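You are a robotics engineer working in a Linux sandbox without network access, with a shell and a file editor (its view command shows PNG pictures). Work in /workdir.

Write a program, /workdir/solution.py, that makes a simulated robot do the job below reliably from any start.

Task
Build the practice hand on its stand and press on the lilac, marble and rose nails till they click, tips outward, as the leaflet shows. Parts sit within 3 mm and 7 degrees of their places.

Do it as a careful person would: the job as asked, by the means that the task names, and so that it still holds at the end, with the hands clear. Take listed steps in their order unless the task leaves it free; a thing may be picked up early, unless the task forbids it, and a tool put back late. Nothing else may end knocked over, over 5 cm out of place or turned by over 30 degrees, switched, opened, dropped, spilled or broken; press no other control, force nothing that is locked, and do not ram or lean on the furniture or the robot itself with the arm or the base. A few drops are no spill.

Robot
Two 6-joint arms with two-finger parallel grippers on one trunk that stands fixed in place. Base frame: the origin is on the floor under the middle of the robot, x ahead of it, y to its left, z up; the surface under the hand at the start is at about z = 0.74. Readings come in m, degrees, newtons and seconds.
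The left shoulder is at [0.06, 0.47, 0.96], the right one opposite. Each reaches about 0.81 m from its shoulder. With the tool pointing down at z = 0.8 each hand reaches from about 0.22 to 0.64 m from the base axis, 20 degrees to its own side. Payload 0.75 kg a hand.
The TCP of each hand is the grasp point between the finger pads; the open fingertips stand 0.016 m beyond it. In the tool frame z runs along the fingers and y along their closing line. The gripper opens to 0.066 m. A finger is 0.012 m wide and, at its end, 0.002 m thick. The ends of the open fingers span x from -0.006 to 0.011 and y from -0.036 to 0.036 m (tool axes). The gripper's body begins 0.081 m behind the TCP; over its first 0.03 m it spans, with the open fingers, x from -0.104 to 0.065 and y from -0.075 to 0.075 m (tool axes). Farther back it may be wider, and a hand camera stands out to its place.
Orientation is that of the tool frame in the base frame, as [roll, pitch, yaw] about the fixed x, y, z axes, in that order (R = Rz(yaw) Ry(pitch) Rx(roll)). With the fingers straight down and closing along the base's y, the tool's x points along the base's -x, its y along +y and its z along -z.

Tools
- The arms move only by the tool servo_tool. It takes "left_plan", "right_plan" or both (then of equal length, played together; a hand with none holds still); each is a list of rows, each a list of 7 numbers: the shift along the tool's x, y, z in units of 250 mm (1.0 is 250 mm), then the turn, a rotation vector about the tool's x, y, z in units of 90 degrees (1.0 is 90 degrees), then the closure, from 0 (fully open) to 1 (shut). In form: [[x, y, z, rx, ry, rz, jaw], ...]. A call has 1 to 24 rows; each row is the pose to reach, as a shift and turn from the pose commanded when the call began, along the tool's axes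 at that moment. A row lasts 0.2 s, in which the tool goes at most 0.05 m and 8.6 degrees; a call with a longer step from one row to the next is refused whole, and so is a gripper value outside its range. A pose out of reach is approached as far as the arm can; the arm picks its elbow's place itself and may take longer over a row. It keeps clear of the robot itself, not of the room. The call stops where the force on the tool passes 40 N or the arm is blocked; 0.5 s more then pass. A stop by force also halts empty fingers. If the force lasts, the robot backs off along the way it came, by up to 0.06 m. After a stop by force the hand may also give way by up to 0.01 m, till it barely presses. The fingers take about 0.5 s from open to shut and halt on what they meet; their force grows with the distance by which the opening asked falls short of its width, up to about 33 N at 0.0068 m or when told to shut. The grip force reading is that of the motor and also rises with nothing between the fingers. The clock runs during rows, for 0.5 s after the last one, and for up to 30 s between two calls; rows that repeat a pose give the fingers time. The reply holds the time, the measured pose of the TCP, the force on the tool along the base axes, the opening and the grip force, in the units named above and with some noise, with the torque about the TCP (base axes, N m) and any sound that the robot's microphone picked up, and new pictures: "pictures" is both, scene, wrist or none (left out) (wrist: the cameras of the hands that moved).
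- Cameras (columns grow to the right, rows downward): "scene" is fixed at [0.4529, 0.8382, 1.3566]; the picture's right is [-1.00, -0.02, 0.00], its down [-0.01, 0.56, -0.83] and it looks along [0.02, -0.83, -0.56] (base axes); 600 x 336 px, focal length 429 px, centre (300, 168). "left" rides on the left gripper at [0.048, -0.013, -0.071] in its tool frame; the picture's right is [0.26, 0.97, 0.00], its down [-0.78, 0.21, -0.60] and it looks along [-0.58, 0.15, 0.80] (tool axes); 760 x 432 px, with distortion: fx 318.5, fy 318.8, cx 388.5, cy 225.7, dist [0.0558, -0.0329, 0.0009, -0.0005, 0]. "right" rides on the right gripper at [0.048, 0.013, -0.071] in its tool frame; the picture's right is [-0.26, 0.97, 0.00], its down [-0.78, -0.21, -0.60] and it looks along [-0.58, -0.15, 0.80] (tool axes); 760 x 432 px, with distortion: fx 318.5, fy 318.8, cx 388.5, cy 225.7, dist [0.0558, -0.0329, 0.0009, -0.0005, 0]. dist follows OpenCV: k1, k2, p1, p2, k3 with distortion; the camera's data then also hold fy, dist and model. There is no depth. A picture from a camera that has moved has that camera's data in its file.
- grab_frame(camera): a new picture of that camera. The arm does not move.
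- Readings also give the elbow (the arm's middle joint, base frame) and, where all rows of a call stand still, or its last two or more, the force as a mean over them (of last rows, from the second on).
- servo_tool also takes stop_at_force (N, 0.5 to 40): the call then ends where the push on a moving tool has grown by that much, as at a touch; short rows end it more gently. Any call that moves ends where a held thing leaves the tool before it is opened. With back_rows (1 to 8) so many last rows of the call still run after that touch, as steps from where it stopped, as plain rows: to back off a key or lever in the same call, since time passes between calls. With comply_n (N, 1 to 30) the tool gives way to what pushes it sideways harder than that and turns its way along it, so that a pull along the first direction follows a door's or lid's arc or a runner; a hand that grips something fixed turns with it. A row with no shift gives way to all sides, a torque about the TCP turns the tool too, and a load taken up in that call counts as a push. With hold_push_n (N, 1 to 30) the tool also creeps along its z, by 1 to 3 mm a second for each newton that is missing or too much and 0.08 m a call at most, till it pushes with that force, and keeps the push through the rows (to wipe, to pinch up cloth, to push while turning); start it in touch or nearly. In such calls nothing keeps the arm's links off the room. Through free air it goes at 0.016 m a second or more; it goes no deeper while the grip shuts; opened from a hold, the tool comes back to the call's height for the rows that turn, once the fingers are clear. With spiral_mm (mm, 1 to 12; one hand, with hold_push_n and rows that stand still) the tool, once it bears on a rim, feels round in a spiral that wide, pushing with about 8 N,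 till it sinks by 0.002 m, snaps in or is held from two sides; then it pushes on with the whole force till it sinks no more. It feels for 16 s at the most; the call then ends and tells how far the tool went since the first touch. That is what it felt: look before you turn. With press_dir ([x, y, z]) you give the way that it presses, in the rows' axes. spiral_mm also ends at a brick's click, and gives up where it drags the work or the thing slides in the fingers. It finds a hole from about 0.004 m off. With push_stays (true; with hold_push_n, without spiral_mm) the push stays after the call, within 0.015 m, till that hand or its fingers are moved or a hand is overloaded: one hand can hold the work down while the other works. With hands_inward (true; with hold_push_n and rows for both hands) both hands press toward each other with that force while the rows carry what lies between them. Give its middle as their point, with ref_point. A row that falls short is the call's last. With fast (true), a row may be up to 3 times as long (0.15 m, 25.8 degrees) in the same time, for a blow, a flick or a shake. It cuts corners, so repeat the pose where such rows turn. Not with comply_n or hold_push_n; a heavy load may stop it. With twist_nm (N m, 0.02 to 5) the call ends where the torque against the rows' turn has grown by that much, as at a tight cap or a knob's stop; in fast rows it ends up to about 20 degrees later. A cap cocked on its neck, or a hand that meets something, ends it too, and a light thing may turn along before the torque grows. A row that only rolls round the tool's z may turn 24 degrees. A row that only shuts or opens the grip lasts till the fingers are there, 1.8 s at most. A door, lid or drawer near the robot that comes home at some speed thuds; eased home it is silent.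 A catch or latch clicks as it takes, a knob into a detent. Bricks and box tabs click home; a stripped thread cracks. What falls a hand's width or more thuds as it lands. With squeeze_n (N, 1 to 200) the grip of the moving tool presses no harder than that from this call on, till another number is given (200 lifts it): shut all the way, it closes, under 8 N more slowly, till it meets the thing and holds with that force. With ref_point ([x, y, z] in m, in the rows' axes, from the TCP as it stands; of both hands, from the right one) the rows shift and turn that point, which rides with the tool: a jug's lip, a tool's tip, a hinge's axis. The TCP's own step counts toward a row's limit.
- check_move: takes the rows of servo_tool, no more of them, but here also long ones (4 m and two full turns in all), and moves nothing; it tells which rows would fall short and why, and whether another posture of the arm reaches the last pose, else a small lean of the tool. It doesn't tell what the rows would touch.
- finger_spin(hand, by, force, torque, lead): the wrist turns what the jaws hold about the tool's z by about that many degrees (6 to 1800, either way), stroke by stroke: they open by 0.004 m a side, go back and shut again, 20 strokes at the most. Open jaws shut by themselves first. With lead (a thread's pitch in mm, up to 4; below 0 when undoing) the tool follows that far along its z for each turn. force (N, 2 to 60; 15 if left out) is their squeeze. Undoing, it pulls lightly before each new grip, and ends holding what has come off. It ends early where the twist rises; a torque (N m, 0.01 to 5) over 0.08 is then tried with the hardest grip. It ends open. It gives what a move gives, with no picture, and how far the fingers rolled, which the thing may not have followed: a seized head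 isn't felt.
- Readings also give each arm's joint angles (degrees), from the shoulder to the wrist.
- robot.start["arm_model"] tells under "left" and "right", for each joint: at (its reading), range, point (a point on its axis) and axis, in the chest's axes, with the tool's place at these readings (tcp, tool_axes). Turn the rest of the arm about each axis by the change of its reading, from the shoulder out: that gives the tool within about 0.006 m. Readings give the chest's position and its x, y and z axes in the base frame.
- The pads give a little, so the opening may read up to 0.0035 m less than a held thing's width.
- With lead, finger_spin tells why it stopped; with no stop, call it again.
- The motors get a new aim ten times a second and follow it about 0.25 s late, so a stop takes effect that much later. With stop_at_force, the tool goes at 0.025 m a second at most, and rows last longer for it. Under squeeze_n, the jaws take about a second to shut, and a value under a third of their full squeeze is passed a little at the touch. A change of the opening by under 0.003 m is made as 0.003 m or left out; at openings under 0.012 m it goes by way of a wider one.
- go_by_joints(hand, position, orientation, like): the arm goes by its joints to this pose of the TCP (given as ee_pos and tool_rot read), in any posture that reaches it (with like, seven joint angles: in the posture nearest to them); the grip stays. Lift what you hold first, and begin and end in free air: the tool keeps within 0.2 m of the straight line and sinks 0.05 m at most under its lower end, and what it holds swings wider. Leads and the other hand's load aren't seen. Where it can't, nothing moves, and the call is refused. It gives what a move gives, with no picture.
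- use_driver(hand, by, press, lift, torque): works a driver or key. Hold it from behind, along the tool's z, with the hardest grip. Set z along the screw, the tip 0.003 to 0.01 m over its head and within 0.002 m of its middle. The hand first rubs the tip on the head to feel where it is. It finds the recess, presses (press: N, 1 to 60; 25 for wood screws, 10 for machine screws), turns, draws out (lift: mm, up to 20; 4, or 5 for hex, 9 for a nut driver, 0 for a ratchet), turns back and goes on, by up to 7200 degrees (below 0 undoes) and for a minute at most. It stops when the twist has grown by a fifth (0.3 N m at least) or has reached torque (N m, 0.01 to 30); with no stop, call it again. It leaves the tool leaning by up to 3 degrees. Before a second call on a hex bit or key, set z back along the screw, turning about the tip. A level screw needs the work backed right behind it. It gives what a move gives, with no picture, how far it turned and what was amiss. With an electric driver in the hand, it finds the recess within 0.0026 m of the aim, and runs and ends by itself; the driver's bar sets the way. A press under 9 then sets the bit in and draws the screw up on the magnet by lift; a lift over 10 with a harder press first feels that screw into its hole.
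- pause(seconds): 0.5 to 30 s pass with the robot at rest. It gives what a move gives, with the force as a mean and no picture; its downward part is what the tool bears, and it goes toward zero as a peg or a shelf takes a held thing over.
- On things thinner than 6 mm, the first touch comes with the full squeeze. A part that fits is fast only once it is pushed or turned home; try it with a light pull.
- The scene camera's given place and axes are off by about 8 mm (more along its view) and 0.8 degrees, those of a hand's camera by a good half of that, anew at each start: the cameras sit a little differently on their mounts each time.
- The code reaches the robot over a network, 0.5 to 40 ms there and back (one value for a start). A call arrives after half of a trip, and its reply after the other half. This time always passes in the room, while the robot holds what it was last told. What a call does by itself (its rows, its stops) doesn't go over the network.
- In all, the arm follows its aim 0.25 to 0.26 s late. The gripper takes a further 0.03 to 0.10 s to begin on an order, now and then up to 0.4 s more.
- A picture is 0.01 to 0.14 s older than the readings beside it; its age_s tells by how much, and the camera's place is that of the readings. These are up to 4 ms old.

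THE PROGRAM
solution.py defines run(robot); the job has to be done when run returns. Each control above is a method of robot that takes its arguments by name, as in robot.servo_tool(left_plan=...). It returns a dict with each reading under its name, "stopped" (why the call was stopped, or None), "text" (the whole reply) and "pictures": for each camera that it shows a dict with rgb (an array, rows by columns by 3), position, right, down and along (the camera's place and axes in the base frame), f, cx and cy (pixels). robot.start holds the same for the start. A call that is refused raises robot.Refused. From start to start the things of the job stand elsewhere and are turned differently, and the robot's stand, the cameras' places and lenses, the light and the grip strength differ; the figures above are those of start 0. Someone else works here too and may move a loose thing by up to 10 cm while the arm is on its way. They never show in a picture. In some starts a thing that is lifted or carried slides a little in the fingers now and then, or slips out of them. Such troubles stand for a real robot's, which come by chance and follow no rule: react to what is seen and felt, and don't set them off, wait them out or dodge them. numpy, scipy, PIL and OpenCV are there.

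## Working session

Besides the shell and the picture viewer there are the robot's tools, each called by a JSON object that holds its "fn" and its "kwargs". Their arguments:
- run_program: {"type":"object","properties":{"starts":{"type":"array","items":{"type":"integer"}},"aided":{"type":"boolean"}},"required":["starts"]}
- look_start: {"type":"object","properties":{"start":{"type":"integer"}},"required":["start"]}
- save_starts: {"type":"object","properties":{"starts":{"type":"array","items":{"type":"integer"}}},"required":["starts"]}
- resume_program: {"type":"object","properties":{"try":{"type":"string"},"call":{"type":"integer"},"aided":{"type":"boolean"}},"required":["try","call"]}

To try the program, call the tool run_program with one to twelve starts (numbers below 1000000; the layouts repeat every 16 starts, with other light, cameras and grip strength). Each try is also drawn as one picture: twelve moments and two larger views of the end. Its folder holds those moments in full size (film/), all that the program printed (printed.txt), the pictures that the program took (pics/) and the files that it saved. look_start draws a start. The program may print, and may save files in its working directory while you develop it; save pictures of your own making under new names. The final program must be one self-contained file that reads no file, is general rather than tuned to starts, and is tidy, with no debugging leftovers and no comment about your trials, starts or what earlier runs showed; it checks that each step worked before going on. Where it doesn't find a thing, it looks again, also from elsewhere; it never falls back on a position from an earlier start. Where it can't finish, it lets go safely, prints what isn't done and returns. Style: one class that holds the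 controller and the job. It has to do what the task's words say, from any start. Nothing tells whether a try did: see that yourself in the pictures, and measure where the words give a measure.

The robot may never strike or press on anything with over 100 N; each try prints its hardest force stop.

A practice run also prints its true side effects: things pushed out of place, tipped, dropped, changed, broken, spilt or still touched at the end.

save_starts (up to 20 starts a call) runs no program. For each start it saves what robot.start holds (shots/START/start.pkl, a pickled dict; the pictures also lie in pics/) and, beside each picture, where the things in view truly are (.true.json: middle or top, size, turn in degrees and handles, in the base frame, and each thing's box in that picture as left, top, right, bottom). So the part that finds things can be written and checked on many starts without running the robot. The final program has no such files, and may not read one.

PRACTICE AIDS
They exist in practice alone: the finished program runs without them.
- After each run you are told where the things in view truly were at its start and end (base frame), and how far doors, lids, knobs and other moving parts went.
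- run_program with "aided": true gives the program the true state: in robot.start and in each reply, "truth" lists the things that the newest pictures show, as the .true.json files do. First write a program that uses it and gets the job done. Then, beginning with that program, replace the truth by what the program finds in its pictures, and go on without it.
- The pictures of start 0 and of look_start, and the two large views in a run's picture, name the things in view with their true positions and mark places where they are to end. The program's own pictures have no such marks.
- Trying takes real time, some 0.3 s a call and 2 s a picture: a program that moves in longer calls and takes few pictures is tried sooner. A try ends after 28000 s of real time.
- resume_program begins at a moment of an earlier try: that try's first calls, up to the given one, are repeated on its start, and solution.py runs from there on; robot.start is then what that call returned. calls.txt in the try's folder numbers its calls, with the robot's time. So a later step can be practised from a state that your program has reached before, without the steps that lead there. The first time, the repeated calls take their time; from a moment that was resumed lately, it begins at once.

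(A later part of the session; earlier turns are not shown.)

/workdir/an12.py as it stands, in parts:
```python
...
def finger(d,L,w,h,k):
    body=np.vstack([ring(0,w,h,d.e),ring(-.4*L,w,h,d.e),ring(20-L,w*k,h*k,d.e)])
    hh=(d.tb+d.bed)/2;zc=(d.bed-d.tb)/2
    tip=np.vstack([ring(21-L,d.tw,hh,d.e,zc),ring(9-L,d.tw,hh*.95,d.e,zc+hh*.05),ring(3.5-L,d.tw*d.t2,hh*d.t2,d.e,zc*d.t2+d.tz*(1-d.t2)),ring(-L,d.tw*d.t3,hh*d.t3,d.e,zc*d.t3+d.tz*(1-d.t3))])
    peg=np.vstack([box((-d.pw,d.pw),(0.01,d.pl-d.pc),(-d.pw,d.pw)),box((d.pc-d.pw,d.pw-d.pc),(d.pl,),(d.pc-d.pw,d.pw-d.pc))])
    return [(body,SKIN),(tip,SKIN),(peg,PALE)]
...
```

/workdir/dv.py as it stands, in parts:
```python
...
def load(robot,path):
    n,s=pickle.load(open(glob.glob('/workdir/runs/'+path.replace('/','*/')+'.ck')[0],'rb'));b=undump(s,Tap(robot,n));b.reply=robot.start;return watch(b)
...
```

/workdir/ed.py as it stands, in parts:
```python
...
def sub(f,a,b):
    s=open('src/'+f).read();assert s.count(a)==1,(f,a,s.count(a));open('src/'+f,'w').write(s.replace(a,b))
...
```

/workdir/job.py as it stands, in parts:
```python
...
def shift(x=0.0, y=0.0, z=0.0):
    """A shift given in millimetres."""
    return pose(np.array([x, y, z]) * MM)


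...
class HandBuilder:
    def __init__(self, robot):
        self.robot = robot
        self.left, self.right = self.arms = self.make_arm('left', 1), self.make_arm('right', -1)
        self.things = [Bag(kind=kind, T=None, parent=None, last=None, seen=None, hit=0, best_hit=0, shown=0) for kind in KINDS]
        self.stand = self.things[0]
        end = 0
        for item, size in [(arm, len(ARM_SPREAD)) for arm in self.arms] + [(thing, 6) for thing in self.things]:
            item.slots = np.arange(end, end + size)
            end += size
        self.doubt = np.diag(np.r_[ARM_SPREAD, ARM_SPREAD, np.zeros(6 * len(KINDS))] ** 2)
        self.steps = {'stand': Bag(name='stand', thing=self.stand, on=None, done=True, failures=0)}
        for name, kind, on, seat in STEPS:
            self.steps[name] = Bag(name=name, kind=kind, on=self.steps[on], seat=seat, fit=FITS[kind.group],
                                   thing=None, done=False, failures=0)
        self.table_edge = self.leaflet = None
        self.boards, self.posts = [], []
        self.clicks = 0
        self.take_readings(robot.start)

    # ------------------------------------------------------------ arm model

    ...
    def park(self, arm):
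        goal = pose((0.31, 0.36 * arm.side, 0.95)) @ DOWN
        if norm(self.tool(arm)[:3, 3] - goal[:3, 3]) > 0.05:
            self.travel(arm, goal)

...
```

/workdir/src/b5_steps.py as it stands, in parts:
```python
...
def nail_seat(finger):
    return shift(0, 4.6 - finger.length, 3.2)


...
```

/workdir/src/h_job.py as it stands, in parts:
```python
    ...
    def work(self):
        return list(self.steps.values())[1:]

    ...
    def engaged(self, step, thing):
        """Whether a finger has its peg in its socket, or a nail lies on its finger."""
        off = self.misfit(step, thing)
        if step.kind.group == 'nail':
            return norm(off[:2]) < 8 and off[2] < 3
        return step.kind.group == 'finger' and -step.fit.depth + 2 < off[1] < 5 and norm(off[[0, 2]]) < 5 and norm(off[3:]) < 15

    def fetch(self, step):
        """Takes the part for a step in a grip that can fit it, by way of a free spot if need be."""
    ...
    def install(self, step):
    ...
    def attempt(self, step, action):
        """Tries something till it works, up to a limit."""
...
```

```bash
cd /workdir && cat src/e_see.py
```

```text
    # ------------------------------------------------------------ knowing where things are
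    # One Kalman filter holds the errors of both arms and cameras and the pose of each thing in its parent's frame.

    def forget_play(self, arm, kept):
        """The local part of an arm's error changes as the arm moves."""
        slots = arm.slots[15:21]
        arm.errors[15:21] *= kept
        self.doubt[slots] *= kept
        self.doubt[:, slots] *= kept
        self.doubt[slots, slots] += (1 - kept ** 2) * WOBBLE ** 2

    def trace(self, item):
        """Pose of an arm's tool or of a thing, and how the filter's state twists it."""
        A = np.zeros((6, len(self.doubt)))
        if item is None:
            return np.eye(4), A
        if item is self.left or item is self.right:
            A[:, item.slots] = self.error_basis(*self.chain(item, item.q))
            return self.tool(item), A
        T, A = self.trace(item.parent)
        A = adjoint(inv(item.T)) @ A
        A[:, item.slots] += np.eye(6)
        return T @ item.T, A

    def where(self, thing):
        return self.trace(thing)[0]

    def middle(self, thing):
        return apply(self.where(thing), thing.kind.body.centre)

    def trace_camera(self, arm):
        T, A = self.trace(arm)
        mount = arm.mount @ from_twist(arm.errors[21:])
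        A = adjoint(inv(mount)) @ A
        A[:, arm.slots[21:]] += np.eye(6)
        return T @ mount, A

    def correct(self, A, H, pull, noise):
        """Takes in evidence (information H, pull) about the twists A @ state, which also have their own noise."""
        gain = self.doubt @ A.T @ inv(np.eye(len(H)) + H @ (A @ self.doubt @ A.T + noise))
        step = gain @ pull
        self.doubt -= gain @ H @ A @ self.doubt
        self.doubt = (self.doubt + self.doubt.T) / 2
        for arm in self.arms:
            arm.errors += step[arm.slots]
        for thing in self.known():
            thing.T = thing.T @ from_twist(step[thing.slots])

    def family(self, parent):
        """All things that move with a thing or an arm, or with None all those on the table."""
        children = [thing for thing in self.things if thing.T is not None and thing.parent is parent]
        return [member for child in children for member in (child, *self.family(child))]

    def known(self):
        return self.family(None) + self.family(self.left) + self.family(self.right)

    def lose(self, thing):
        thing.last = self.middle(thing)
        thing.T = thing.parent = None

    def loosen(self, thing, deviations, frame=None):
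        """Allows for the thing having been moved, about its middle or about a frame given in its own."""
        about = adjoint(pose(thing.kind.body.centre) if frame is None else frame)
        self.doubt[np.ix_(thing.slots, thing.slots)] += about * deviations ** 2 @ about.T

    def declare(self, thing, T, deviations, parent=None, frame=None):
        """Starts afresh on where a thing is."""
        thing.T, thing.parent = T, parent
        self.doubt[thing.slots] = self.doubt[:, thing.slots] = 0
        self.loosen(thing, deviations, frame)

    def hand_over(self, thing, parent):
        """From now on the thing moves with this parent."""
        (T, A), (base, B) = self.trace(thing), self.trace(parent)
        thing.T, thing.parent = inv(base) @ T, parent
        change = np.eye(len(self.doubt))
        change[thing.slots] = A - adjoint(inv(thing.T)) @ B
        self.doubt = change @ self.doubt @ change.T

    def rest(self, thing):
        """If a thing seems to lie flat on the table, a board, the stand or a post, takes that as exact."""
        T, A = self.trace(thing)
        A = (np.kron(np.eye(2), T[:3, :3]) @ A)[2:5]
        noise = np.diag([0.25 * MM, 0.5 * DEG, 0.5 * DEG]) ** 2
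        doubt = A @ self.doubt @ A.T + noise
        tilt = np.cross(T[:3, 2], (0, 0, 1))[:2]
        gaps = [np.r_[TABLE + height * MM - T[2, 3], tilt] for height in thing.kind.lies]
        odds = np.array([gap @ solve(doubt, gap) for gap in gaps])
        if T[2, 2] > 0.9 and odds.min() < 9 and np.sum(odds < odds.min() + 6) == 1:
            self.correct(A, inv(noise), solve(noise, gaps[odds.argmin()]), 0)

    # ------------------------------------------------------------ seeing

    def snap(self, arm):
        reply = self.send(arm, [arm.aim], pictures='wrist')
        return self.view_of(arm, reply['pictures'].get(arm.name) or self.robot.grab_frame(camera=arm.name)['pictures'][arm.name])

    def view_of(self, arm, picture):
        arm.tint = arm.tint or camera_tint(picture['rgb'])
        view = develop(picture, arm.tint)
        view.arm, view.q, view.width = arm, arm.q, arm.width
        return view

    def jaws_in(self, camera, shapes, arms):
        return [(shapes[side], inv(camera) @ self.tool(arm) @ shift(y=side * arm.width / 2))
                for arm in arms for side in (1, -1)]

    def scene(self, camera, things):
        """The jaws and these things in a camera's frame."""
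        return self.jaws_in(camera, JAW_COVERS, self.arms) + [(thing.kind.body, inv(camera) @ self.where(thing)) for thing in things]

    def calibrate_camera(self, view):
        """Finds how the camera sits on its hand from the outline of the jaws."""
        arm = view.arm
        camera, camera_A = self.trace_camera(arm)
        tool, tool_A = self.trace(arm)
        jaws = self.jaws_in(camera, JAWS, [arm])
        A = np.vstack([adjoint(inv(T)) @ (adjoint(inv(camera) @ tool) @ tool_A - camera_A) for _, T in jaws])
        noise = np.diag(np.tile(spread(0.05, 0.05), 2) ** 2)
        fit = align(view, jaws, [], A @ self.doubt @ A.T + noise)
        if fit.hits.min() > 0.5:
            self.correct(A, fit.H, fit.pull, noise)

    def match(self, view, things, widely=False):
        """Fits things to a picture, from where they are believed to be."""
        camera, camera_A = self.trace_camera(view.arm)
        traced = [self.trace(thing) for thing in things]
        bodies = [(thing.kind.body, inv(camera) @ T) for thing, (T, _) in zip(things, traced)]
        A = np.vstack([own - adjoint(inv(T)) @ camera_A for (_, own), (_, T) in zip(traced, bodies)])
        noise = np.diag(np.tile(MODEL_SPREAD, len(things)) ** 2)
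        others = [thing for thing in self.known() if not any(thing is one for one in things)]
        fit = align(view, bodies, self.scene(camera, others), A @ self.doubt @ A.T + noise, widely)
        fit.evidence = A, fit.H, fit.pull, noise
        return fit

    def observe(self, view):
        """Refines all that is known by a picture; notes for each thing whether it was there (None: not in view)."""
        camera = self.trace_camera(view.arm)[0]
        scene = self.scene(camera, self.known())
        things = []
        for thing, (body, T) in zip(self.known(), scene[4:]):
            thing.seen = None
            if len(outline(view, body, T, scene).J) >= 15:
                things.append(thing)
        while things:
            fit = self.match(view, things)
            if fit.score < 0.7:
                wide = self.match(view, things, True)
                fit = wide if wide.score > fit.score + 0.05 else fit
            for thing, hit, rim in zip(things, fit.hits, fit.rims):
                thing.hit, thing.shown, thing.seen = hit, rim.shown, hit > 0.4
                thing.best_hit = max(thing.best_hit, hit * (rim.shown > 0.8))
            if all(thing.seen for thing in things):
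                self.correct(*fit.evidence)
                break
            things = [thing for thing in things if thing.seen]
        for thing in self.known():
            if thing.seen is False and thing.shown > 0.6 and thing.parent is None and thing is not self.stand:
                self.lose(thing)

    def look(self, arm):
        view = self.snap(arm)
        if arm.load:
            self.follow_load(view)
        self.observe(view)
        self.discover(view)
        return view

    def try_pose(self, view, thing, kind, T, deviations, parent=None, frame=None):
        """How well a picture bears out that a thing is of this kind and at about this pose; changes nothing."""
        kept = thing.kind, thing.T, thing.parent, self.doubt.copy()
        thing.kind = kind
        self.declare(thing, T, deviations, parent, frame)
        fit = self.match(view, [thing, *self.family(thing)])
        rim = fit.rims[0]
        score = np.mean([hit for hit, own in zip(fit.hits, fit.rims) if len(own.J) > 15]) if len(rim.J) > 15 else 0
        if kind is STAND and score and len(fit.rims) == 1:
            marks = rim.tone == GREY
            found = nearest_edge(*find_edges(view, rim, 4), np.zeros(len(marks)), 2.0)[1][marks]
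            score = min(score, 0.2 + found.sum() / max(len(found), 20))
        middle = apply(self.where(thing) @ from_twist(fit.twists[0]), kind.body.centre)
        thing.kind, thing.T, thing.parent, self.doubt = kept
        return Bag(score=score, shown=rim.shown, T=T, fitted=T @ from_twist(fit.twists[0]), kind=kind, middle=middle)

    def follow_load(self, view):
        """Allows for a held thing having slid or swung between the pads."""
        arm, thing = view.arm, view.arm.load
        pads, play = inv(thing.T) @ TIP, spread((3, 0.4, 3), (1, 6, 1))
        self.loosen(thing, play / 3, pads)
        hit = self.match(view, [thing]).hits[0]
        if hit < max(thing.hit - 0.06, 0.45):
            slides = [shift(x=x) @ TIP @ spin('y', swing) @ inv(TIP) for x, swing in product((0, 7, -7), (0, 15, -15))]
            best = max((self.try_pose(view, thing, thing.kind, slide @ thing.T, play, arm, pads) for slide in slides), key=SCORE)
            if best.score > hit + 0.05:
                self.declare(thing, best.fitted, play / 2, arm, pads)

    def discover(self, view):
        """Looks in a picture for things that have not been found; like things compete for each place."""
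        for group in GROUPS:
            members = [thing for thing in self.things if thing.kind.group == group]
            spare = next((thing for thing in members if thing.T is None), None)
            if spare is None:
                continue
            camera = self.trace_camera(view.arm)[0]
            scene = self.scene(camera, [thing for thing in self.known() if thing is not self.stand])
            trials = []
            for kind in kinds_like(spare.kind):
                for T in candidates(view, camera, scene, kind, len(members) + 1, self.leaflet):
                    variants = [np.eye(4)] + (kind.variants if group != 'finger' else [])
                    trials.append(max((self.try_pose(view, spare, kind, T @ variant, kind.doubt) for variant in variants), key=SCORE))
            taken = [self.middle(thing) for thing in self.known() if thing.kind.group == group]
            for trial in sorted(trials, key=SCORE, reverse=True):
                sight = (trial.middle - camera[:3, 3]) / norm(trial.middle - camera[:3, 3])
                if trial.score > 0.5 and all(norm(np.cross(sight, other - trial.middle)) > 0.014 for other in taken):
                    taken.append(trial.middle)
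                    if trial.shown > (0.9 if len(members) > 1 else 0.4):
                        self.adopt(view, trial)

    def adopt(self, view, trial):
        """Gives a place to a lost thing of the kind seen there, or to one that has fitted its own place worse."""
        loose = [thing for thing in self.things if thing.kind is trial.kind and thing.parent is None]
        thing = min(loose, key=lambda thing: -1 if thing.T is None else thing.best_hit, default=None)
        if thing and (thing.T is None or thing.best_hit < trial.score - 0.06):
            self.declare(thing, trial.T, thing.kind.doubt)
            self.correct(*self.match(view, [thing]).evidence)
            thing.seen, thing.hit, thing.best_hit, thing.shown = True, trial.score, trial.score, trial.shown
            if thing is self.stand and self.leaflet is None:
                self.leaflet = thing.T[:2, 3] + (0.12, 0.03)

    def map_table(self, views):
        """Finds the table's front edge and the boards on it."""
        grid = 0.003
        xs, ys = np.arange(0.14, 0.66, grid), np.arange(-0.42, 0.48, grid)
        floor = np.stack(np.broadcast_arrays(xs[:, None], ys, TABLE + 0.002), -1)
        votes = 0
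        for view in views:
            mount = view.arm.mount @ from_twist(view.arm.errors[21:])
            camera = self.true_chain(view.arm, view.q)[0] @ mount
            jaws = [(JAW_COVERS[side], inv(mount) @ shift(y=side * view.width / 2)) for side in (1, -1)]
            votes = votes + floor_votes(view, camera, jaws + [(body, inv(camera) @ T) for body, T in self.obstacles()], floor)
        ends = votes[0].sum(1) * (xs < 0.42)
        self.table_edge = xs[ends >= 0.6 * ends.max()].max()
        patches = cv2.morphologyEx(np.uint8((votes[1] > 0) & (xs[:, None] > self.table_edge)), cv2.MORPH_OPEN, np.ones((3, 3)))
        for contour in cv2.findContours(patches, cv2.RETR_EXTERNAL, cv2.CHAIN_APPROX_SIMPLE)[0]:
            corners = (cv2.boxPoints(cv2.minAreaRect(contour))[:, ::-1] * grid + (xs[0], ys[0])) / MM
            if cv2.contourArea(contour) * grid ** 2 > 0.005:
                self.boards.append(shape((prism(corners, TABLE / MM, TABLE / MM + 6), BOARD)))
```

```bash
cd /workdir && cat src/f_plan.py src/g_handle.py
```

```text
    # ------------------------------------------------------------ planning

    def other(self, arm):
        return self.left if arm is self.right else self.right

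    def room(self, points, obstacles):
        """Least distance (mm) of points from the obstacles."""
        least = 0.1
        for body, T in obstacles:
            near = points[norm(points - apply(T, body.centre), axis=1) < body.radius + 0.02]
            if len(near):
                least = min(least, distance_to(body, apply(inv(T), near)))
        return least / MM

    def obstacles(self, but=None):
        """Body and pose of all known things, but for one and what is on it."""
        ignored = [but, *self.family(but)] if but else []
        return [(board, np.eye(4)) for board in self.boards] + \
            [(thing.kind.body, self.where(thing)) for thing in self.known() if not any(thing is one for one in ignored)]

    def stretch(self, arm, wrists):
        """How awkward places of the wrist are to reach."""
        reach = norm(wrists - arm.points[1], axis=-1)
        return np.where((reach > REACH) | (reach < 0.2), np.inf, (np.maximum(reach - 0.54, 0) / 0.02) ** 2)

    def strain(self, arm, tool, width, obstacles, own=()):
        """How awkward a tool pose is, with jaws so wide; infinite where it is out of reach or meets something."""
        stretch = self.stretch(arm, apply(tool, WRIST))
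        if np.isinf(stretch):
            return np.inf
        housing, jaws = apply(tool, HOUSING), apply(tool, jaw_points(width))
        housing_room = min(self.room(housing, [*obstacles, *own]), (housing[:, 2].min() - TABLE) / MM - 4)
        jaw_room = self.room(jaws, [(body, T) for body, T in obstacles if BOARD not in body.tones or body.centre[2] > jaws[:, 2].min()])
        q = self.joints_for(arm, tool) if housing_room > 2 and jaw_room > -1.5 else None
        if q is None:
            return np.inf
        into_leaflet = housing[:, 0] - max(0.55 if self.leaflet is None else self.leaflet[0], tool[0, 3] + 0.02) - 0.4 * (housing[:, 2] - TABLE)
        margins = np.minimum(q - arm.limits[:, 0], arm.limits[:, 1] - q) / DEG
        return stretch + (max(0, 20 - housing_room) / 6) ** 2 + max(0, 2 - jaw_room) ** 2 + (max(0, into_leaflet.max()) / 0.01) ** 2 + \
            np.sum((np.maximum(0, 20 - margins) / 10) ** 2) + (max(0, 30 - q[4] / DEG) / 10) ** 2

    def strains(self, thing, grips, T):
        """The strain for each arm and grip on a thing at a pose."""
        obstacles, body, width = self.obstacles(thing), thing.kind.body, min(thing.kind.width + 6, 66)
        return np.array([[self.strain(arm, T @ grip.T, width, obstacles, [(body, T)]) for grip in grips] for arm in self.arms])

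    def cheapest(self, costs, grips):
        k, g = np.unravel_index(costs.argmin(), costs.shape)
        return Bag(cost=costs[k, g], arm=self.arms[k], grip=grips[g], put=None)

    def seat_of(self, step):
        """Where a part belongs, also before what it goes on is there."""
        return (self.where(step.on.thing) if step.on.done else self.seat_of(step.on)) @ step.seat

    def fitting_costs(self, step, thing):
        """For each arm and grip, how awkward it is to fit the part with it."""
        seat, grips = self.seat_of(step), thing.kind.grips
        costs = np.array([np.inf if grip.askew else grip.cost + grip.crowding for grip in grips]) + self.strains(thing, grips, seat)
        wrists = np.array([apply(seat @ shift(*step.fit.way[0]) @ grip.T, WRIST) for grip in grips])
        return np.where([np.isinf(self.stretch(arm, wrists)) for arm in self.arms], np.inf, costs)

    def plan(self, step, thing):
        """The arm and grip to take a part with; put is where the tool sets it down if that grip cannot fit it."""
        T, grips, give = self.where(thing), thing.kind.grips, self.fitting_costs(step, thing)
        roll = 90 * round(np.arctan2(-T[2, 0], T[2, 2]) / (90 * DEG)) if thing.kind.group == 'finger' else 0
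        side, righting = np.eye(4), np.eye(4)
        if roll:
            # a finger that lies on its side is gripped from one side and laid down from the other
            grips = [grip for grip in grips if grip.shallow]
            side, righting = spin('y', 18 * np.sign(roll) - roll), shift(z=1.5) @ spin('y', -50 * np.sign(roll))
        take = self.strains(thing, grips, T @ side)
        best = Bag(cost=np.inf, grip=grips[0]) if roll else self.cheapest(take + give, grips)
        if best.cost > RELAY_COST + 3 and not self.engaged(step, thing):
            relay = self.plan_relay(thing, grips, take + [grip.cost for grip in grips], give, righting)
            best = min(best, relay, key=lambda plan: plan.cost)
        best.hold = side @ best.grip.T
        return best

    def free_places(self, thing):
        """Poses at which a part would lie on a flat, empty spot."""
        grid, body = 0.004, thing.kind.body
        xs, ys = np.arange(self.table_edge + 0.012, self.leaflet[0], grid), np.arange(-0.3, 0.4, grid)
        floor = np.stack(np.broadcast_arrays(xs[:, None], ys, TABLE), -1)
        eye = np.array([0.4, 0, 20.0])
        others = [(own, inv(pose(eye)) @ T) for own, T in self.obstacles(thing)]
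        heights = np.maximum((1 - first_met(others, floor.reshape(-1, 3) - eye)[0]) * (eye[2] - TABLE), 0).reshape(floor.shape[:2])
        for post in self.posts:
            heights[norm(floor - post, axis=2) < 0.025] = 1
        heights = np.pad(heights, 1, constant_values=1)
        low, high = body.points.min(0) - 0.012, body.points.max(0) + 0.012
        footprint = box(np.linspace(low[0], high[0], 12), np.linspace(low[1], high[1], 16), (0,))
        places = []
        for x, y, yaw in product(xs[::4], ys[::6], range(0, 360, 30)):
            T = pose((x, y, TABLE)) @ spin('z', yaw) @ pose(-body.centre * (1, 1, 0))
            cells = np.clip(np.round((apply(T, footprint)[:, :2] - (xs[0], ys[0])) / grid).astype(int) + 1, 0, np.array(heights.shape) - 1)
            under = heights[cells[:, 0], cells[:, 1]]
            if under.max() < 0.012 and np.ptp(under) < 0.0015:
                places.append(above(T, (under.max() - body.points[:, 2].min()) / MM))
        return np.array(places).reshape(-1, 4, 4)

    def plan_relay(self, thing, grips, take, give, righting=np.eye(4)):
        """Finds a place to set a part down, from which it can be taken with a grip that fits it."""
        places, obstacles, width = self.free_places(thing), self.obstacles(thing), min(thing.kind.width + 10, 66)
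        legs = []
        for costs, tools in (take, [righting @ grip.T for grip in grips]), (give, [grip.T for grip in thing.kind.grips]):
            wrists = np.einsum('pij,gj->pgi', places[:, :3, :3], [apply(T, WRIST) for T in tools]) + places[:, None, :3, 3]
            rough = np.stack([self.stretch(arm, wrists) for arm in self.arms], 1) + costs
            legs.append((rough.reshape(len(places), costs.size), costs, tools))
        best = Bag(cost=np.inf, grip=grips[0])
        detour = 3 * norm(places[:, :3, 3] - self.where(thing)[:3, 3], axis=1)
        bounds = RELAY_COST + detour + sum(rough.min(1) for rough, _, _ in legs)
        for p in np.argsort(bounds)[:300]:
            if bounds[p] >= best.cost - 1:
                break
            choices = []
            for rough, costs, tools in legs:
                options = [np.unravel_index(i, costs.shape) for i in np.argsort(rough[p])[:4]]
                choices.append(min((costs[k, g] + self.strain(self.arms[k], places[p] @ tools[g], width, obstacles), k, g) for k, g in options))
            cost, k, g = choices[0]
            cost += choices[1][0] + detour[p] + RELAY_COST
            if cost < best.cost:
                best = Bag(cost=cost, arm=self.arms[k], grip=grips[g], put=places[p] @ righting @ grips[g].T)
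        return best

    def plan_hold(self, arm, finger, busy):
        """A pose in which shut jaws hold the palm down near a finger, clear of the other hand at its poses."""
        palm = self.steps['palm'].thing
        T, obstacles = self.where(palm), self.obstacles(palm) + self.family_shapes(palm) + [(OTHER_HAND, tool) for tool in busy]
        costs = [hold.cost + norm((hold.T @ TIP - finger.T)[:2, 3]) / 0.015 for hold in PALM_HOLDS]
        bounds = costs + self.stretch(arm, np.array([apply(T @ hold.T, WRIST) for hold in PALM_HOLDS]))
        best = Bag(cost=np.inf)
        for k in np.argsort(bounds):
            if bounds[k] >= best.cost:
                break
            tool = T @ PALM_HOLDS[k].T
            cost = costs[k] + max(self.strain(arm, above(tool, mm), 0, obstacles, [(PALM.body, T)]) for mm in (0, 30))
            if cost < best.cost:
                best = Bag(cost=cost, T=PALM_HOLDS[k].T)
        return best

    def family_shapes(self, thing):
        return [(member.kind.body, self.where(member)) for member in self.family(thing)]

    def best_stand_shift(self):
        """How far to pull the stand so that both arms reach the work on it."""
        T, obstacles = self.where(self.stand), self.obstacles(self.stand)
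        jobs = [(self.seat_of(step), [grip for grip in step.kind.grips if not grip.askew], self.arms) for step in self.work()]
        jobs += [(self.seat_of(self.steps['palm']), PALM_HOLDS, [arm]) for arm in self.arms]
        jobs = [(np.array([apply(seat @ grip.T, WRIST) for grip in grips]), [grip.cost for grip in grips], arms) for seat, grips, arms in jobs]
        plate = apply(T, box(np.linspace(-90, 90, 19), np.linspace(-100, 100, 21), (3,)) * MM)

        def cost(move):
            effort = sum(min(30, *((self.stretch(arm, wrists + move) + costs).min() for arm in arms)) for wrists, costs, arms in jobs)
            overlap = max(0, -min(self.room(plate + move * share, obstacles) for share in (0.3, 0.6, 1)))
            strip = ((plate + move)[:, 0].min() - self.table_edge) / MM
            return effort + 3 * overlap + max(0, -strip) + np.clip(80 - strip, 0, 40) / 2 + (3 + norm(move) / 0.012) * move.any()

        return min((np.array([x, y, 0]) * MM for x in range(0, -181, -15) for y in (0, 10, -10, 20, -20, 35, -35)), key=cost)

    def vantage(self, arm, target, distance, yaw):
        """A pose from which the camera looks down at the target, at about this heading, or None."""
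        best = np.inf, None
        for turn, pitch in product((0, 25, -25, 50, -50), (-20, -5, 10, 25)):
            T = self.aim_camera(arm, spin('z', yaw + turn) @ spin('y', -pitch) @ DOWN, target, distance)
            cost = (turn / 40) ** 2 + ((pitch + 15) / 25) ** 2
            if cost < best[0]:
                best = min(best, (cost + self.strain(arm, T, 66, []), T), key=lambda option: option[0])
        return best[1]

    def aim_camera(self, arm, turn, target, distance):
        """The pose with this turn from which the camera shows the target clear of the jaws."""
        sight = np.array([-0.42, 0.1 * arm.side, 0.9])
        return pose(target - turn[:3, :3] @ (sight / norm(sight) * distance + arm.mount[:3, 3]), turn[:3, :3])
    # ------------------------------------------------------------ handling

    def travel(self, arm, goal):
        """Takes the hand and its load to a pose, no higher over the things on the way than is safe."""
        start, ends = self.tool(arm), (arm.q, self.joints_for(arm, goal))
        if ends[1] is None:
            raise Setback('out of reach')
        points = np.vstack([HOUSING, jaw_points(arm.width)[::3]])
        if arm.load:
            points = np.vstack([points, apply(arm.load.T, arm.load.kind.body.points)])
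        obstacles = self.obstacles(arm.load)
        way = [start] + [self.true_chain(arm, q)[0] for q in self.straight(arm, *ends, 12)]
        lowest = np.array([apply(T, points)[:, 2].min() for T in way])
        for height in TABLE + np.arange(30, 130, 10) * MM:
            raised = [above(T, max(height - low, 0) / MM) for T, low in zip(way, lowest)]
            if all(self.room(apply(T, points), obstacles) > 12 for T in raised):
                break
        path = [arm.q]
        for T in [*raised[:-1:3], raised[-1], goal]:
            q = self.joints_for(arm, T, path[-1])
            if q is not None and np.abs(q - path[-1]).max() > 0.05 * DEG:
                path += self.straight(arm, path[-1], q, 30)
        self.drive(arm, path[1:] + [ends[1]])

    def rise(self, arm, mm):
        """Lifts the hand straight up, or draws it back if it cannot reach that."""
        T = self.tool(arm)
        for goal in above(T, mm), above(T, mm / 2) @ shift(z=-mm / 2), T @ shift(z=-mm):
            if self.joints_for(arm, goal, arm.q) is not None:
                return self.move(arm, goal, 8)

    def park(self, arm):
        goal = pose((0.31, 0.36 * arm.side, 0.95)) @ DOWN
        if norm(self.tool(arm)[:3, 3] - goal[:3, 3]) > 0.05:
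            self.travel(arm, goal)

    def inspect(self, target, distance, yaw=0, arm=None):
        """Looks down at a place, with the given arm or the nearer one."""
        nearer = self.left if target[1] > 0 else self.right
        for arm in [arm] if arm else (nearer, self.other(nearer)):
            goal = self.vantage(arm, np.array([*target[:2], TABLE + 0.01]), distance, -arm.side * yaw)
            if goal is not None:
                self.park(self.other(arm))
                if not arm.load:
                    self.set_jaws(arm, 66)
                self.travel(arm, goal)
                return self.look(arm)

    def opening(self, tool, thing):
        """The widest that the jaws should open around a thing without touching its neighbours."""
        widths = np.minimum(thing.kind.width + np.array([14, 11, 8, 6]), 66)
        return next((width for width in widths if self.room(apply(tool, jaw_points(width)), self.obstacles(thing)) > 1.5), widths[-1])

    def confirm(self, thing, expected):
        """Makes sure that the last look showed a thing about where it was expected."""
        if thing.T is not None and not thing.seen and thing.shown > 0.25:
            self.lose(thing)
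        if thing.T is None or np.any(np.abs(to_twist(inv(expected) @ self.where(thing))) > spread(9, 12)):
            raise Setback(f'the {thing.kind.name} is not where it was')
        if thing.parent is None and thing is not self.stand:
            self.rest(thing)

    def grasp(self, thing, plan):
        """Takes hold of a thing, looking at it twice on the way."""
        arm, expected = plan.arm, self.where(thing)
        self.park(self.other(arm))
        self.set_jaws(arm, 66)
        hover = self.aim_camera(arm, expected @ plan.hold, apply(expected, thing.kind.body.centre), 0.155 + thing.kind.body.radius / 3)
        self.travel(arm, hover if self.joints_for(arm, hover) is not None else above(expected @ plan.hold, 50))
        self.loosen(thing, spread((2, 2, 0.5), (1, 1, 3)))
        view = self.look(arm)
        if thing.T is not None and thing.parent is None and thing is not self.stand:
            self.reconsider(view, thing)
        self.confirm(thing, expected)
        tool = self.where(thing) @ plan.hold
        height = next((mm for mm in (22, 30, 38) if self.room(apply(above(tool, mm), jaw_points(66)), self.obstacles()) > 6), 46)
        self.move(arm, above(tool, height), 10)
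        self.look(arm)
        self.confirm(thing, expected)
        tool = self.where(thing) @ plan.hold
        self.set_jaws(arm, 45 if plan.grip.askew else self.opening(tool, thing))
        self.settle(arm, above(tool, height - 6), within=(1, 1, 3))
        if thing.kind.group == 'nail' and self.middle(thing)[2] < TABLE + 0.015:
            # the pads have to rest on the surface to get low enough on a nail that lies flat
            self.move(arm, above(tool, 5), 5)
            self.settle(arm, above(tool, 4), TIP[:3, 3], (0.8, 0.8, 0.8), tries=6)
            self.bear_down(arm, tool, 6)
        else:
            self.move(arm, above(tool, 2), 5)
            self.settle(arm, tool, TIP[:3, 3], (0.8, 0.8, 0.7), tries=6)
        self.set_jaws(arm, 0)
        if not (arm.width > 8 and (plan.grip.askew or thing is self.stand or abs(arm.width + 1.5 - thing.kind.width) < 4)):
            self.set_jaws(arm, arm.width + 25)
            raise Setback(f'the jaws did not close on the {thing.kind.name} as they should')
        self.hand_over(thing, arm)
        arm.load, pads = thing, inv(thing.T) @ TIP
        self.loosen(thing, spread((0.7, 2, 0.7), (4, 1.5, 4)), pads)
        if not plan.grip.askew:
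            # the pads centre a part and square it up
            A, noise = np.zeros((3, len(self.doubt))), np.diag([0.6 * MM, 1.5 * DEG, 1.5 * DEG]) ** 2
            A[:, thing.slots] = adjoint(inv(pads))[1::2]
            self.correct(A, inv(noise), solve(noise, to_twist(inv(plan.hold @ TIP) @ pads)[1::2]), 0)

    def reconsider(self, view, thing):
        """Tries whether a close picture shows a thing turned otherwise, or another kind of finger."""
        kinds = kinds_like(thing.kind) if thing.kind.group == 'finger' else [thing.kind]
        own, *rivals = [self.try_pose(view, thing, kind, thing.T @ variant, kind.doubt / 2)
                        for kind in sorted(kinds, key=lambda kind: kind is not thing.kind) for variant in (np.eye(4), *kind.variants)]
        best = max(rivals, key=SCORE)
        if best.score > max(own.score + 0.04, 0.5):
            self.lose(thing)
            self.adopt(view, best)

    def let_go(self, arm, parent=None, rise=35):
        thing = arm.load
        self.relax(arm)
        width = 66 if thing is self.stand else max(self.opening(self.tool(arm), thing), arm.width + 7)
        arm.load = None
        self.hand_over(thing, parent)
        self.set_jaws(arm, width)
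        self.rise(arm, rise)
        self.set_jaws(arm, 66)

    def put_down(self, arm, tool):
        """Sets the held part down with the tool at this pose and finds out how it lies."""
        thing = arm.load
        self.travel(arm, above(tool, 12))
        self.settle(arm, above(tool, 8), within=(3, 3, 1.5), tries=3)
        low = max(0.5, (apply(tool @ thing.T, thing.kind.body.points)[:, 2].min() - apply(tool, jaw_points(arm.width))[:, 2].min()) / MM + PAD_BEYOND_TIP)
        self.move(arm, above(tool, low + 0.5), 4)
        self.settle(arm, above(tool, low), TIP[:3, 3], (3, 3, 1), tries=3)
        self.let_go(arm)
        self.lose(thing)
        self.inspect(thing.last, 0.19, 30, arm)

    def set_aside(self, arm, step):
        """Puts a part down that cannot be fitted as it is held."""
        thing = arm.load
        take = np.array([[0 if one is arm else np.inf] for one in self.arms])
        plan = self.plan_relay(thing, [Bag(T=inv(thing.T))], take, np.minimum(self.fitting_costs(step, thing), 50))
        if np.isinf(plan.cost):
            low = apply(self.where(thing), thing.kind.body.points)
            drop = next(mm for mm in range(400) if self.room(low - (0, 0, mm * MM), self.obstacles(thing)) < 3 or low[:, 2].min() - mm * MM < TABLE)
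            plan.put = above(self.tool(arm), -drop)
        self.put_down(arm, plan.put)
```

```bash
cd /workdir && cat src/h_job.py; cat solution.py
```

```text
    # ------------------------------------------------------------ the job

    def work(self):
        return list(self.steps.values())[1:]

    def survey(self):
        """Looks over the table from several sides with each hand, which also calibrates the arms."""
        views = []
        for arm in self.arms:
            self.calibrate_camera(self.view_of(arm, self.robot.start['pictures'][arm.name]))
        self.park(self.left)
        for arm in (self.right, self.left):
            for x, y, distance, yaw, pitch in SURVEY:
                self.set_jaws(arm, 66 if yaw else 20)
                turn = spin('z', yaw * arm.side) @ spin('y', -pitch) @ DOWN
                self.travel(arm, self.aim_camera(arm, turn, (x, y * arm.side, TABLE), distance))
                views.append(self.snap(arm))
                self.calibrate_camera(views[-1])
                self.observe(views[-1])
                self.discover(views[-1])
            self.park(arm)
        for thing in self.known():
            if thing is not self.stand:
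                self.rest(thing)
        self.map_table(views)
        self.posts = [self.middle(thing) for thing in self.known() if thing.kind.group == 'nail']

    def find(self, kind):
        """The loose things of a kind; if none is known, looks where one was last and then all over the table."""
        def found():
            return [thing for thing in self.known() if thing.kind is kind and not any(step.thing is thing and step.done for step in self.work())]

        lasts = [thing.last for thing in self.things if thing.kind is kind and thing.T is None and thing.last is not None]
        places = list(product((0.33, 0.46, 0.58), (0.04, -0.12, -0.26, -0.4, 0.2, 0.36)))
        if lasts:
            places.sort(key=lambda place: norm(place - lasts[0][:2]))
        views = [(last, distance, yaw) for last in lasts for distance, yaw in ((0.26, 0), (0.22, 80), (0.22, -60))]
        for target, distance, yaw in views + [(place, 0.26, yaw) for yaw in (10, 80) for place in places]:
            if found():
                break
            self.inspect(target, distance, yaw)
        if not found():
            raise LookupError(f'no {kind.name} is to be seen')
        return found()

    def place_stand(self):
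        """Pulls the stand nearer by its key if the work on it would be hard to reach."""
        self.find(STAND)
        move = self.best_stand_shift()
        if move.any():
            T = self.where(self.stand)
            costs = sum(self.strains(self.stand, STAND.grips, at) for at in (T, pose(move) @ T)) + [grip.cost for grip in STAND.grips]
            plan = self.cheapest(costs, STAND.grips)
            if np.isfinite(plan.cost):
                plan.hold = plan.grip.T
                self.grasp(self.stand, plan)
                self.move(plan.arm, pose(move * (1 + 0.005 / norm(move))) @ self.tool(plan.arm), 5)
                self.let_go(plan.arm)
                self.declare(self.stand, pose([*self.stand.T[:2, 3], TABLE]) @ spin('z', heading(self.stand.T)), FLAT / 2)
                self.review(plan.arm)

    def misfit(self, step, thing):
        """A part's shift (mm) and turn (degrees) from its seat."""
        return to_twist(inv(self.seat_of(step)) @ self.where(thing)) / spread(1, 1)

    def engaged(self, step, thing):
        """Whether a finger has its peg in its socket, or a nail lies on its finger."""
        off = self.misfit(step, thing)
        if step.kind.group == 'nail':
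            return norm(off[:2]) < 8 and off[2] < 3
        return step.kind.group == 'finger' and -step.fit.depth + 2 < off[1] < 5 and norm(off[[0, 2]]) < 5 and norm(off[3:]) < 15

    def fetch(self, step):
        """Takes the part for a step in a grip that can fit it, by way of a free spot if need be."""
        for _ in range(4):
            things = self.find(step.kind)
            things = [thing for thing in things if self.engaged(step, thing)] or things
            thing, plan = min(((thing, self.plan(step, thing)) for thing in things), key=lambda option: option[1].cost)
            if np.isinf(plan.cost):
                self.lose(thing)
                raise Setback(f'the {thing.kind.name} cannot be gripped as it lies')
            self.grasp(thing, plan)
            if plan.put is None:
                return plan.arm
            self.put_down(plan.arm, plan.put)
        raise Setback(f'the {step.kind.name} does not come to lie as it should')

    def station(self, step, arm, offset):
        """The tool pose that has the held part this far (mm) from its seat."""
        return self.seat_of(step) @ shift(*offset) @ inv(arm.load.T)

    def align(self, step, arm, offset, across, along, tries):
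        """Brings the engaging point of the held part to a station, to so many millimetres across and along its way."""
        return self.settle(arm, self.station(step, arm, offset), apply(arm.load.T, np.array(step.fit.point) * MM),
                           np.where(step.fit.out, along, across), self.seat_of(step)[:3, :3], tries)

    def watch(self, arm, play=0.0):
        """Looks at the held part and the stand, which may have slid by so many millimetres."""
        self.loosen(self.stand, spread((play, play, 0), (0, 0, play / 2)))
        self.look(arm)
        if not any(thing.seen for thing in (self.stand, *self.family(self.stand))):
            raise Setback('the stand is not where it was')
        if arm.load.seen is False:
            raise Setback(f'the {arm.load.kind.name} is not in the jaws as it was')

    def present(self, step, arm):
        """Carries the held part to the last station before its seat."""
        self.rise(arm, 15)
        self.look(arm)
        self.travel(arm, self.station(step, arm, step.fit.way[0]))
        self.watch(arm, 1)
        self.move(arm, self.station(step, arm, step.fit.way[1]))
        self.watch(arm)

    def nudge(self, step):
        """Where to try next (mm across the way) after a part has not gone in."""
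        a, b = ((0, 0), (0, 0), (0, 1), (0, -1), (1, 0), (-1, 0))[step.failures % 6]
        return 1.3 * np.array([a, b * abs(step.fit.out[2]), b * abs(step.fit.out[1])])

    def slide_in(self, step, arm):
        """Slides the held cradle bar, palm or finger into its seat."""
        out, depth, nudge = step.fit.out, step.fit.depth, self.nudge(step)
        if not self.engaged(step, arm.load):
            self.present(step, arm)
            nudge[2] += self.align(step, arm, out * (depth + 2) + nudge, 0.5, 1, 10) * (1 - out[2])
            self.move(arm, self.station(step, arm, out * (depth - 3.5) + nudge), 3)
            self.align(step, arm, out * (depth - 3.5) + nudge, 0.7, 3, 3)
            self.move(arm, self.station(step, arm, out * (depth - 8)), 3)
            self.watch(arm, 2.5)
            off = self.misfit(step, arm.load)
            if (off[:3] + np.cross(off[3:] * DEG, step.fit.point)) @ out > depth - 3.5:
                self.move(arm, self.station(step, arm, step.fit.way[1]))
                raise Setback(f'the {step.name} did not go in')
        for _ in range(3):
            self.move(arm, self.station(step, arm, -out), 3)
            if step.kind is CRADLE:
                self.bear_down(arm, self.station(step, arm, (0, 0, 0)), 10)
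                self.relax(arm)
            self.watch(arm, 1.5)
            off = self.misfit(step, arm.load)
            if (off[:3] + np.cross(off[3:] * DEG, step.fit.point)) @ out < 1:
                break
        self.let_go(arm, step.on.thing)
        self.loosen(step.thing, spread(1, 2))

    def lay_on(self, step, arm):
        """Lays the held nail on its finger."""
        nail = arm.load
        if self.engaged(step, nail):
            self.rise(arm, 6)
            self.watch(arm, 0.7)
        else:
            self.present(step, arm)
        self.align(step, arm, self.nudge(step) + (0, 0, 1.5), 0.5, 1, 12)
        self.let_go(arm, step.on.thing, 15)
        flat = shift(*nail.T[:2, 3] / MM, step.seat[2, 3] / MM) @ spin('z', heading(nail.T))
        self.declare(nail, flat, spread((1, 1, 0.3), (1, 1, 3)), nail.parent)

    def hold_palm(self, arm, finger, busy):
        """Holds the palm down, as a push on a fingertip would lever it off its key."""
        hold, palm = self.plan_hold(arm, finger, busy), finger.parent
        if np.isinf(hold.cost):
            raise Setback('the other hand cannot reach the palm')
        self.set_jaws(arm, 66)
        self.travel(arm, above(self.where(palm) @ hold.T, 30))
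        self.look(arm)
        self.set_jaws(arm, 0)
        goal = self.where(palm) @ hold.T
        self.move(arm, above(goal, 3), 5)
        self.settle(arm, above(goal, 1), TIP[:3, 3], (2, 2, 1.5), tries=4)
        self.bear_down(arm, goal, 26)

    def press_on(self, step, arm):
        """Presses on the laid nail with shut jaws till it clicks."""
        helper, turn = self.other(arm), pose(turn=self.tool(arm)[:3, :3])
        corner = lowest_corner(turn)

        def goal():
            return pose(apply(self.where(step.thing), NAIL_TOP) - apply(turn, corner)) @ turn

        self.hold_palm(helper, step.on.thing, [above(goal(), mm) for mm in (0, 25)])
        self.set_jaws(arm, 0)
        self.move(arm, above(goal(), 6))
        self.loosen(self.stand, spread((0.7, 0.7, 0), (0, 0, 0.3)))
        self.look(arm)
        self.settle(arm, above(goal(), 1), corner, (0.7, 0.9, 1), self.where(step.thing)[:3, :3])
        self.bear_down(arm, goal(), 32, lambda: self.clicks)
        for hand in arm, helper:
            self.rise(hand, 25)
            self.set_jaws(hand, 66)
        self.park(helper)
        if not self.clicks:
            raise Setback(f'the {step.name} did not click')

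    def sits(self, step):
        """Whether a part was seen in its seat, as far as the last look showed it."""
        off = self.misfit(step, step.thing)
        return step.thing.seen is not False and norm(off[:3]) < 2.5 and norm(off[3:]) < 5

    def install(self, step):
        arm = next((arm for arm in self.arms if arm.load), None) or self.fetch(step)
        step.thing, self.clicks = arm.load, 0
        if step.kind.group == 'nail':
            self.lay_on(step, arm)
        else:
            self.slide_in(step, arm)
        self.loosen(self.stand, spread((1, 1, 0), (0, 0, 0.5)))
        self.look(arm)
        if not self.sits(step):
            self.review(arm)
            if not self.sits(step):
                raise Setback(f'the {step.name} does not sit in its place')
        if step.kind.group == 'nail':
            self.press_on(step, arm)
        step.done = True
        self.trust_seat(step)

    def trust_seat(self, step):
        """Takes in that a part in its seat has little play."""
        A, noise = np.zeros((6, len(self.doubt))), np.diag(step.fit.play ** 2)
        A[:, step.thing.slots] = np.eye(6)
        self.correct(A, inv(noise), solve(noise, to_twist(inv(step.thing.T) @ step.seat)), 0)

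    def undo(self, step):
        """Takes a part as loose again."""
        thing, step.thing, step.done = step.thing, None, False
        if thing and thing.parent is step.on.thing:
            self.lose(thing) if thing.seen is False else self.hand_over(thing, None)

    def review(self, arm=None, yaw=45):
        """Looks at the stand and all that is on it from farther away."""
        if self.stand.T is not None:
            self.loosen(self.stand, FLAT / 3)
            for thing in self.family(self.stand):
                self.loosen(thing, spread(0.7, 1))
            self.inspect(apply(self.where(self.stand), (0, -0.03, 0)), 0.24, yaw, arm)
            if not any(thing.seen for thing in (self.stand, *self.family(self.stand))):
                self.lose(self.stand)
        self.find(STAND)

    def recover(self, step):
        """Gets both hands clear after a setback; keeps a part in the jaws only for a second try."""
        if step.on and self.clicks and step.kind.group == 'nail':
            step.done = True
        elif step.on:
            self.undo(step)
        for arm in sorted(self.arms, key=lambda arm: apply(self.tool(arm), TIP[:3, 3])[0]):
            self.relax(arm)
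            if arm.load is self.stand:
                self.let_go(arm)
            elif arm.load and self.engaged(step, arm.load):
                self.let_go(arm)
            elif apply(self.tool(arm), TIP[:3, 3])[2] < TABLE + 0.075:
                self.rise(arm, 30)
        for arm in self.arms:
            if arm.load and (arm.load.seen is False or step.failures % 3 == 0):
                self.park(self.other(arm))
                self.set_aside(arm, step)
        self.review()

    def attempt(self, step, action):
        """Tries something till it works, up to a limit."""
        troubled = False
        for _ in range(10):
            try:
                if troubled:
                    self.recover(step)
                if troubled and step.done and step.on:
                    return
                return action()
            except Setback as trouble:
                print(f'{step.name}: {trouble}')
                step.failures += 1
                troubled = True
        raise LookupError(f'the {step.name} could not be put in place')

    def run(self):
        try:
            self.survey()
            self.attempt(self.steps['stand'], self.place_stand)
            for step in self.work():
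                self.attempt(step, lambda: self.install(step))
        except LookupError as trouble:
            print(trouble)
        for arm in self.arms:
            self.park(arm)
        missing = [step.name for step in self.work() if not step.done]
        print('Not done: ' + ', '.join(missing) if missing else 'The hand is built and all five nails have clicked.')
import sys; sys.path.insert(0,'/workdir')
from dv import *
def run(robot):
    b=from_picture(robot,'035',502);st=b.now=b.steps['ring nail'];arm=b.left;nail=arm.load;helper=b.right
    T=lambda:print(told(b,'marble','medium','palm'))
    b.clicks=0;st.thing=nail
    for off in ((0,-3.5,0),(2.8,0,0),(0,-2,0),(1.5,0,0),(0,0,0)):
        b.nudge=lambda s:np.array(off,float)
        if arm.load is None:
            b.hand_over(nail,None);tool=above(b.where(nail)@hold,0)
            b.set_jaws(arm,26);b.move(arm,above(tool,3));b.settle(arm,tool,TIP[:3,3],(.7,.7,.6));b.set_jaws(arm,0);print('w',arm.width);b.hand_over(nail,arm);arm.load=nail
        hold=inv(nail.T)
        b.lay_on(st,arm);b.look(arm);print(off,b.misfit(st,nail));T()
        turn=pose(turn=b.tool(arm)[:3,:3]);corner=lowest_corner(turn);goal=lambda:pose(apply(b.where(nail),NAIL_TOP+(-off[0]*.5*MM,-off[1]*MM,0))-apply(turn,corner))@turn
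        b.set_jaws(arm,0);b.move(arm,above(goal(),6));b.settle(arm,above(goal(),1),corner,(.7,.9,1),b.where(nail)[:3,:3]);b.bear_down(arm,goal(),25,lambda:b.clicks)
        b.rise(arm,15);b.set_jaws(arm,66);b.loosen(nail,spread(1,2));b.look(arm);print('click',b.clicks,b.misfit(st,nail));T()
        if b.clicks: break
```

```bash
cd /workdir && cat ed.py && python3 - <<'P'
from ed import *
sub('src/b5_steps.py','4.6 - finger.length','5.1 - finger.length')
sub('src/f_plan.py',"""        best.hold = side @ best.grip.T
""","""        if thing.kind.group == 'nail' and self.engaged(step, thing):
            side = shift(z=2)
        best.hold = side @ best.grip.T
""")
sub('src/h_job.py',"""        arm = next((arm for arm in self.arms if arm.load), None) or self.fetch(step)
        step.thing, self.clicks = arm.load, 0
""","""        self.clicks = 0
        arm = next((arm for arm in self.arms if arm.load), None) or self.fetch(step)
        step.thing = arm.load
""")
sub('src/h_job.py',"""            for step in self.work():
                self.attempt(step, lambda: self.install(step))
""","""            self.build()
""")
sub('src/h_job.py',"""    def run(self):
""","""    def build(self):
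        for step in self.work():
            if not step.done:
                self.attempt(step, lambda: self.install(step))

    def run(self):
""")
P
./build.sh; cat > solution.py <<'P'
import sys; sys.path.insert(0,'/workdir')
from dv import *
def run(robot):
    b=load(robot,'034/ring_nail')
    try: b.build()
    except LookupError as e: print(e)
    for a in b.arms: b.park(a)
P
```

```text
import os;os.chdir('/workdir')
def sub(f,a,b):
    s=open('src/'+f).read();assert s.count(a)==1,(f,a,s.count(a));open('src/'+f,'w').write(s.replace(a,b))
def between(f,a,z,b):
    s=open('src/'+f).read();assert s.count(a)==1,(f,a,s.count(a));i=s.index(a);j=s.index(z,i+1) if z else len(s);open('src/'+f,'w').write(s[:i]+b+s[j:])Traceback (most recent call last):
  File "<stdin>", line 2, in <module>
  File "/workdir/ed.py", line 3, in sub
    s=open('src/'+f).read();assert s.count(a)==1,(f,a,s.count(a));open('src/'+f,'w').write(s.replace(a,b))
      ~~~~^^^^^^^^^^
FileNotFoundError: [Errno 2] No such file or directory: 'src/src/b5_steps.py'
```

{"fn": "resume_program", "kwargs": {"try": "034", "call": 441, "aided": true}}

```text
refused: try: one of 025_start15, 026_start15, 027_start15, 028_start15, 029_start15, 030_start15, 032_start15, 033_start6, 034_start15, 035_start15, 036_start15, 037_start15
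```

```bash
cd /workdir && python3 - <<'P'
from ed import *
sub('b5_steps.py','4.6 - finger.length','5.1 - finger.length')
sub('f_plan.py',"""        best.hold = side @ best.grip.T
""","""        if thing.kind.group == 'nail' and self.engaged(step, thing):
            side = shift(z=2)
        best.hold = side @ best.grip.T
""")
sub('h_job.py',"""        arm = next((arm for arm in self.arms if arm.load), None) or self.fetch(step)
        step.thing, self.clicks = arm.load, 0
""","""        self.clicks = 0
        arm = next((arm for arm in self.arms if arm.load), None) or self.fetch(step)
        step.thing = arm.load
""")
sub('h_job.py',"""            for step in self.work():
                self.attempt(step, lambda: self.install(step))
""","""            self.build()
""")
sub('h_job.py',"""    def run(self):
""","""    def build(self):
        for step in self.work():
            if not step.done:
                self.attempt(step, lambda: self.install(step))

    def run(self):
""")
P
./build.sh; cat solution.py
```

```text
import sys; sys.path.insert(0,'/workdir')
from dv import *
def run(robot):
    b=load(robot,'034/ring_nail')
    try: b.build()
    except LookupError as e: print(e)
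    for a in b.arms: b.park(a)
```

{"fn": "resume_program", "kwargs": {"try": "034_start15", "call": 441, "aided": true}}

```text
start 15: the program ran to its end; ended at 1433 s after 278 calls; force stops 0; side effects: none; picture: runs/038_start15/film.png
truly, at the start (base frame, m): hand stand middle [0.479, 0.081, 0.759], turned -93.0 degrees; purple cradle bar middle [0.37, 0.303, 0.756], turned -90.0 degrees; practice palm middle [0.482, 0.302, 0.758], turned -90.0 degrees; long practice finger middle [0.482, -0.09, 0.754], turned -90.0 degrees; practice thumb middle [0.496, -0.13, 0.755], turned -90.0 degrees; medium practice finger middle [0.487, -0.17, 0.754], turned -90.0 degrees; short practice finger middle [0.588, -0.223, 0.748], turned -57.0 degrees; medium practice finger middle [0.487, -0.25, 0.754], turned -90.0 degrees; marble nail middle [0.372, -0.09, 0.76], turned -90.0 degrees; lilac nail middle [0.372, -0.13, 0.76], turned -90.0 degrees; rose nail middle [0.372, -0.17, 0.76], turned -90.0 degrees; marble nail middle [0.372, -0.21, 0.76], turned -90.0 degrees; lilac nail middle [0.372, -0.25, 0.76], turned -90.0 degrees; finger board middle [0.445, -0.17, 0.749], turned -90.0 degrees; palm board middle [0.448, 0.303, 0.743], turned -90.0 degrees; leaflet middle [0.752, 0.121, 0.873], turned -82.0 degrees
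truly, at the end (base frame, m): hand stand middle [0.48, 0.081, 0.759], turned -93.0 degrees; purple cradle bar middle [0.414, 0.095, 0.76], turned -93.0 degrees; practice palm middle [0.507, 0.084, 0.776], turned -94.0 degrees; long practice finger middle [0.409, 0.081, 0.775], turned -87.0 degrees; practice thumb middle [0.474, 0.03, 0.775], turned -42.0 degrees; medium practice finger middle [0.416, 0.109, 0.775], turned -100.0 degrees; short practice finger middle [0.431, 0.132, 0.775], turned -112.0 degrees; medium practice finger middle [0.419, 0.053, 0.775], turned -72.0 degrees; marble nail middle [0.375, 0.116, 0.78], turned -96.0 degrees; lilac nail middle [0.379, 0.04, 0.78], turned -71.0 degrees; rose nail middle [0.452, 0.005, 0.78], turned -41.0 degrees; marble nail middle [0.362, 0.078, 0.78], turned -87.0 degrees; lilac nail middle [0.4, 0.145, 0.781], turned -114.0 degrees; palm board middle [0.448, 0.303, 0.743], turned -90.0 degrees; finger board middle [0.445, -0.17, 0.749], turned -90.0 degrees
```

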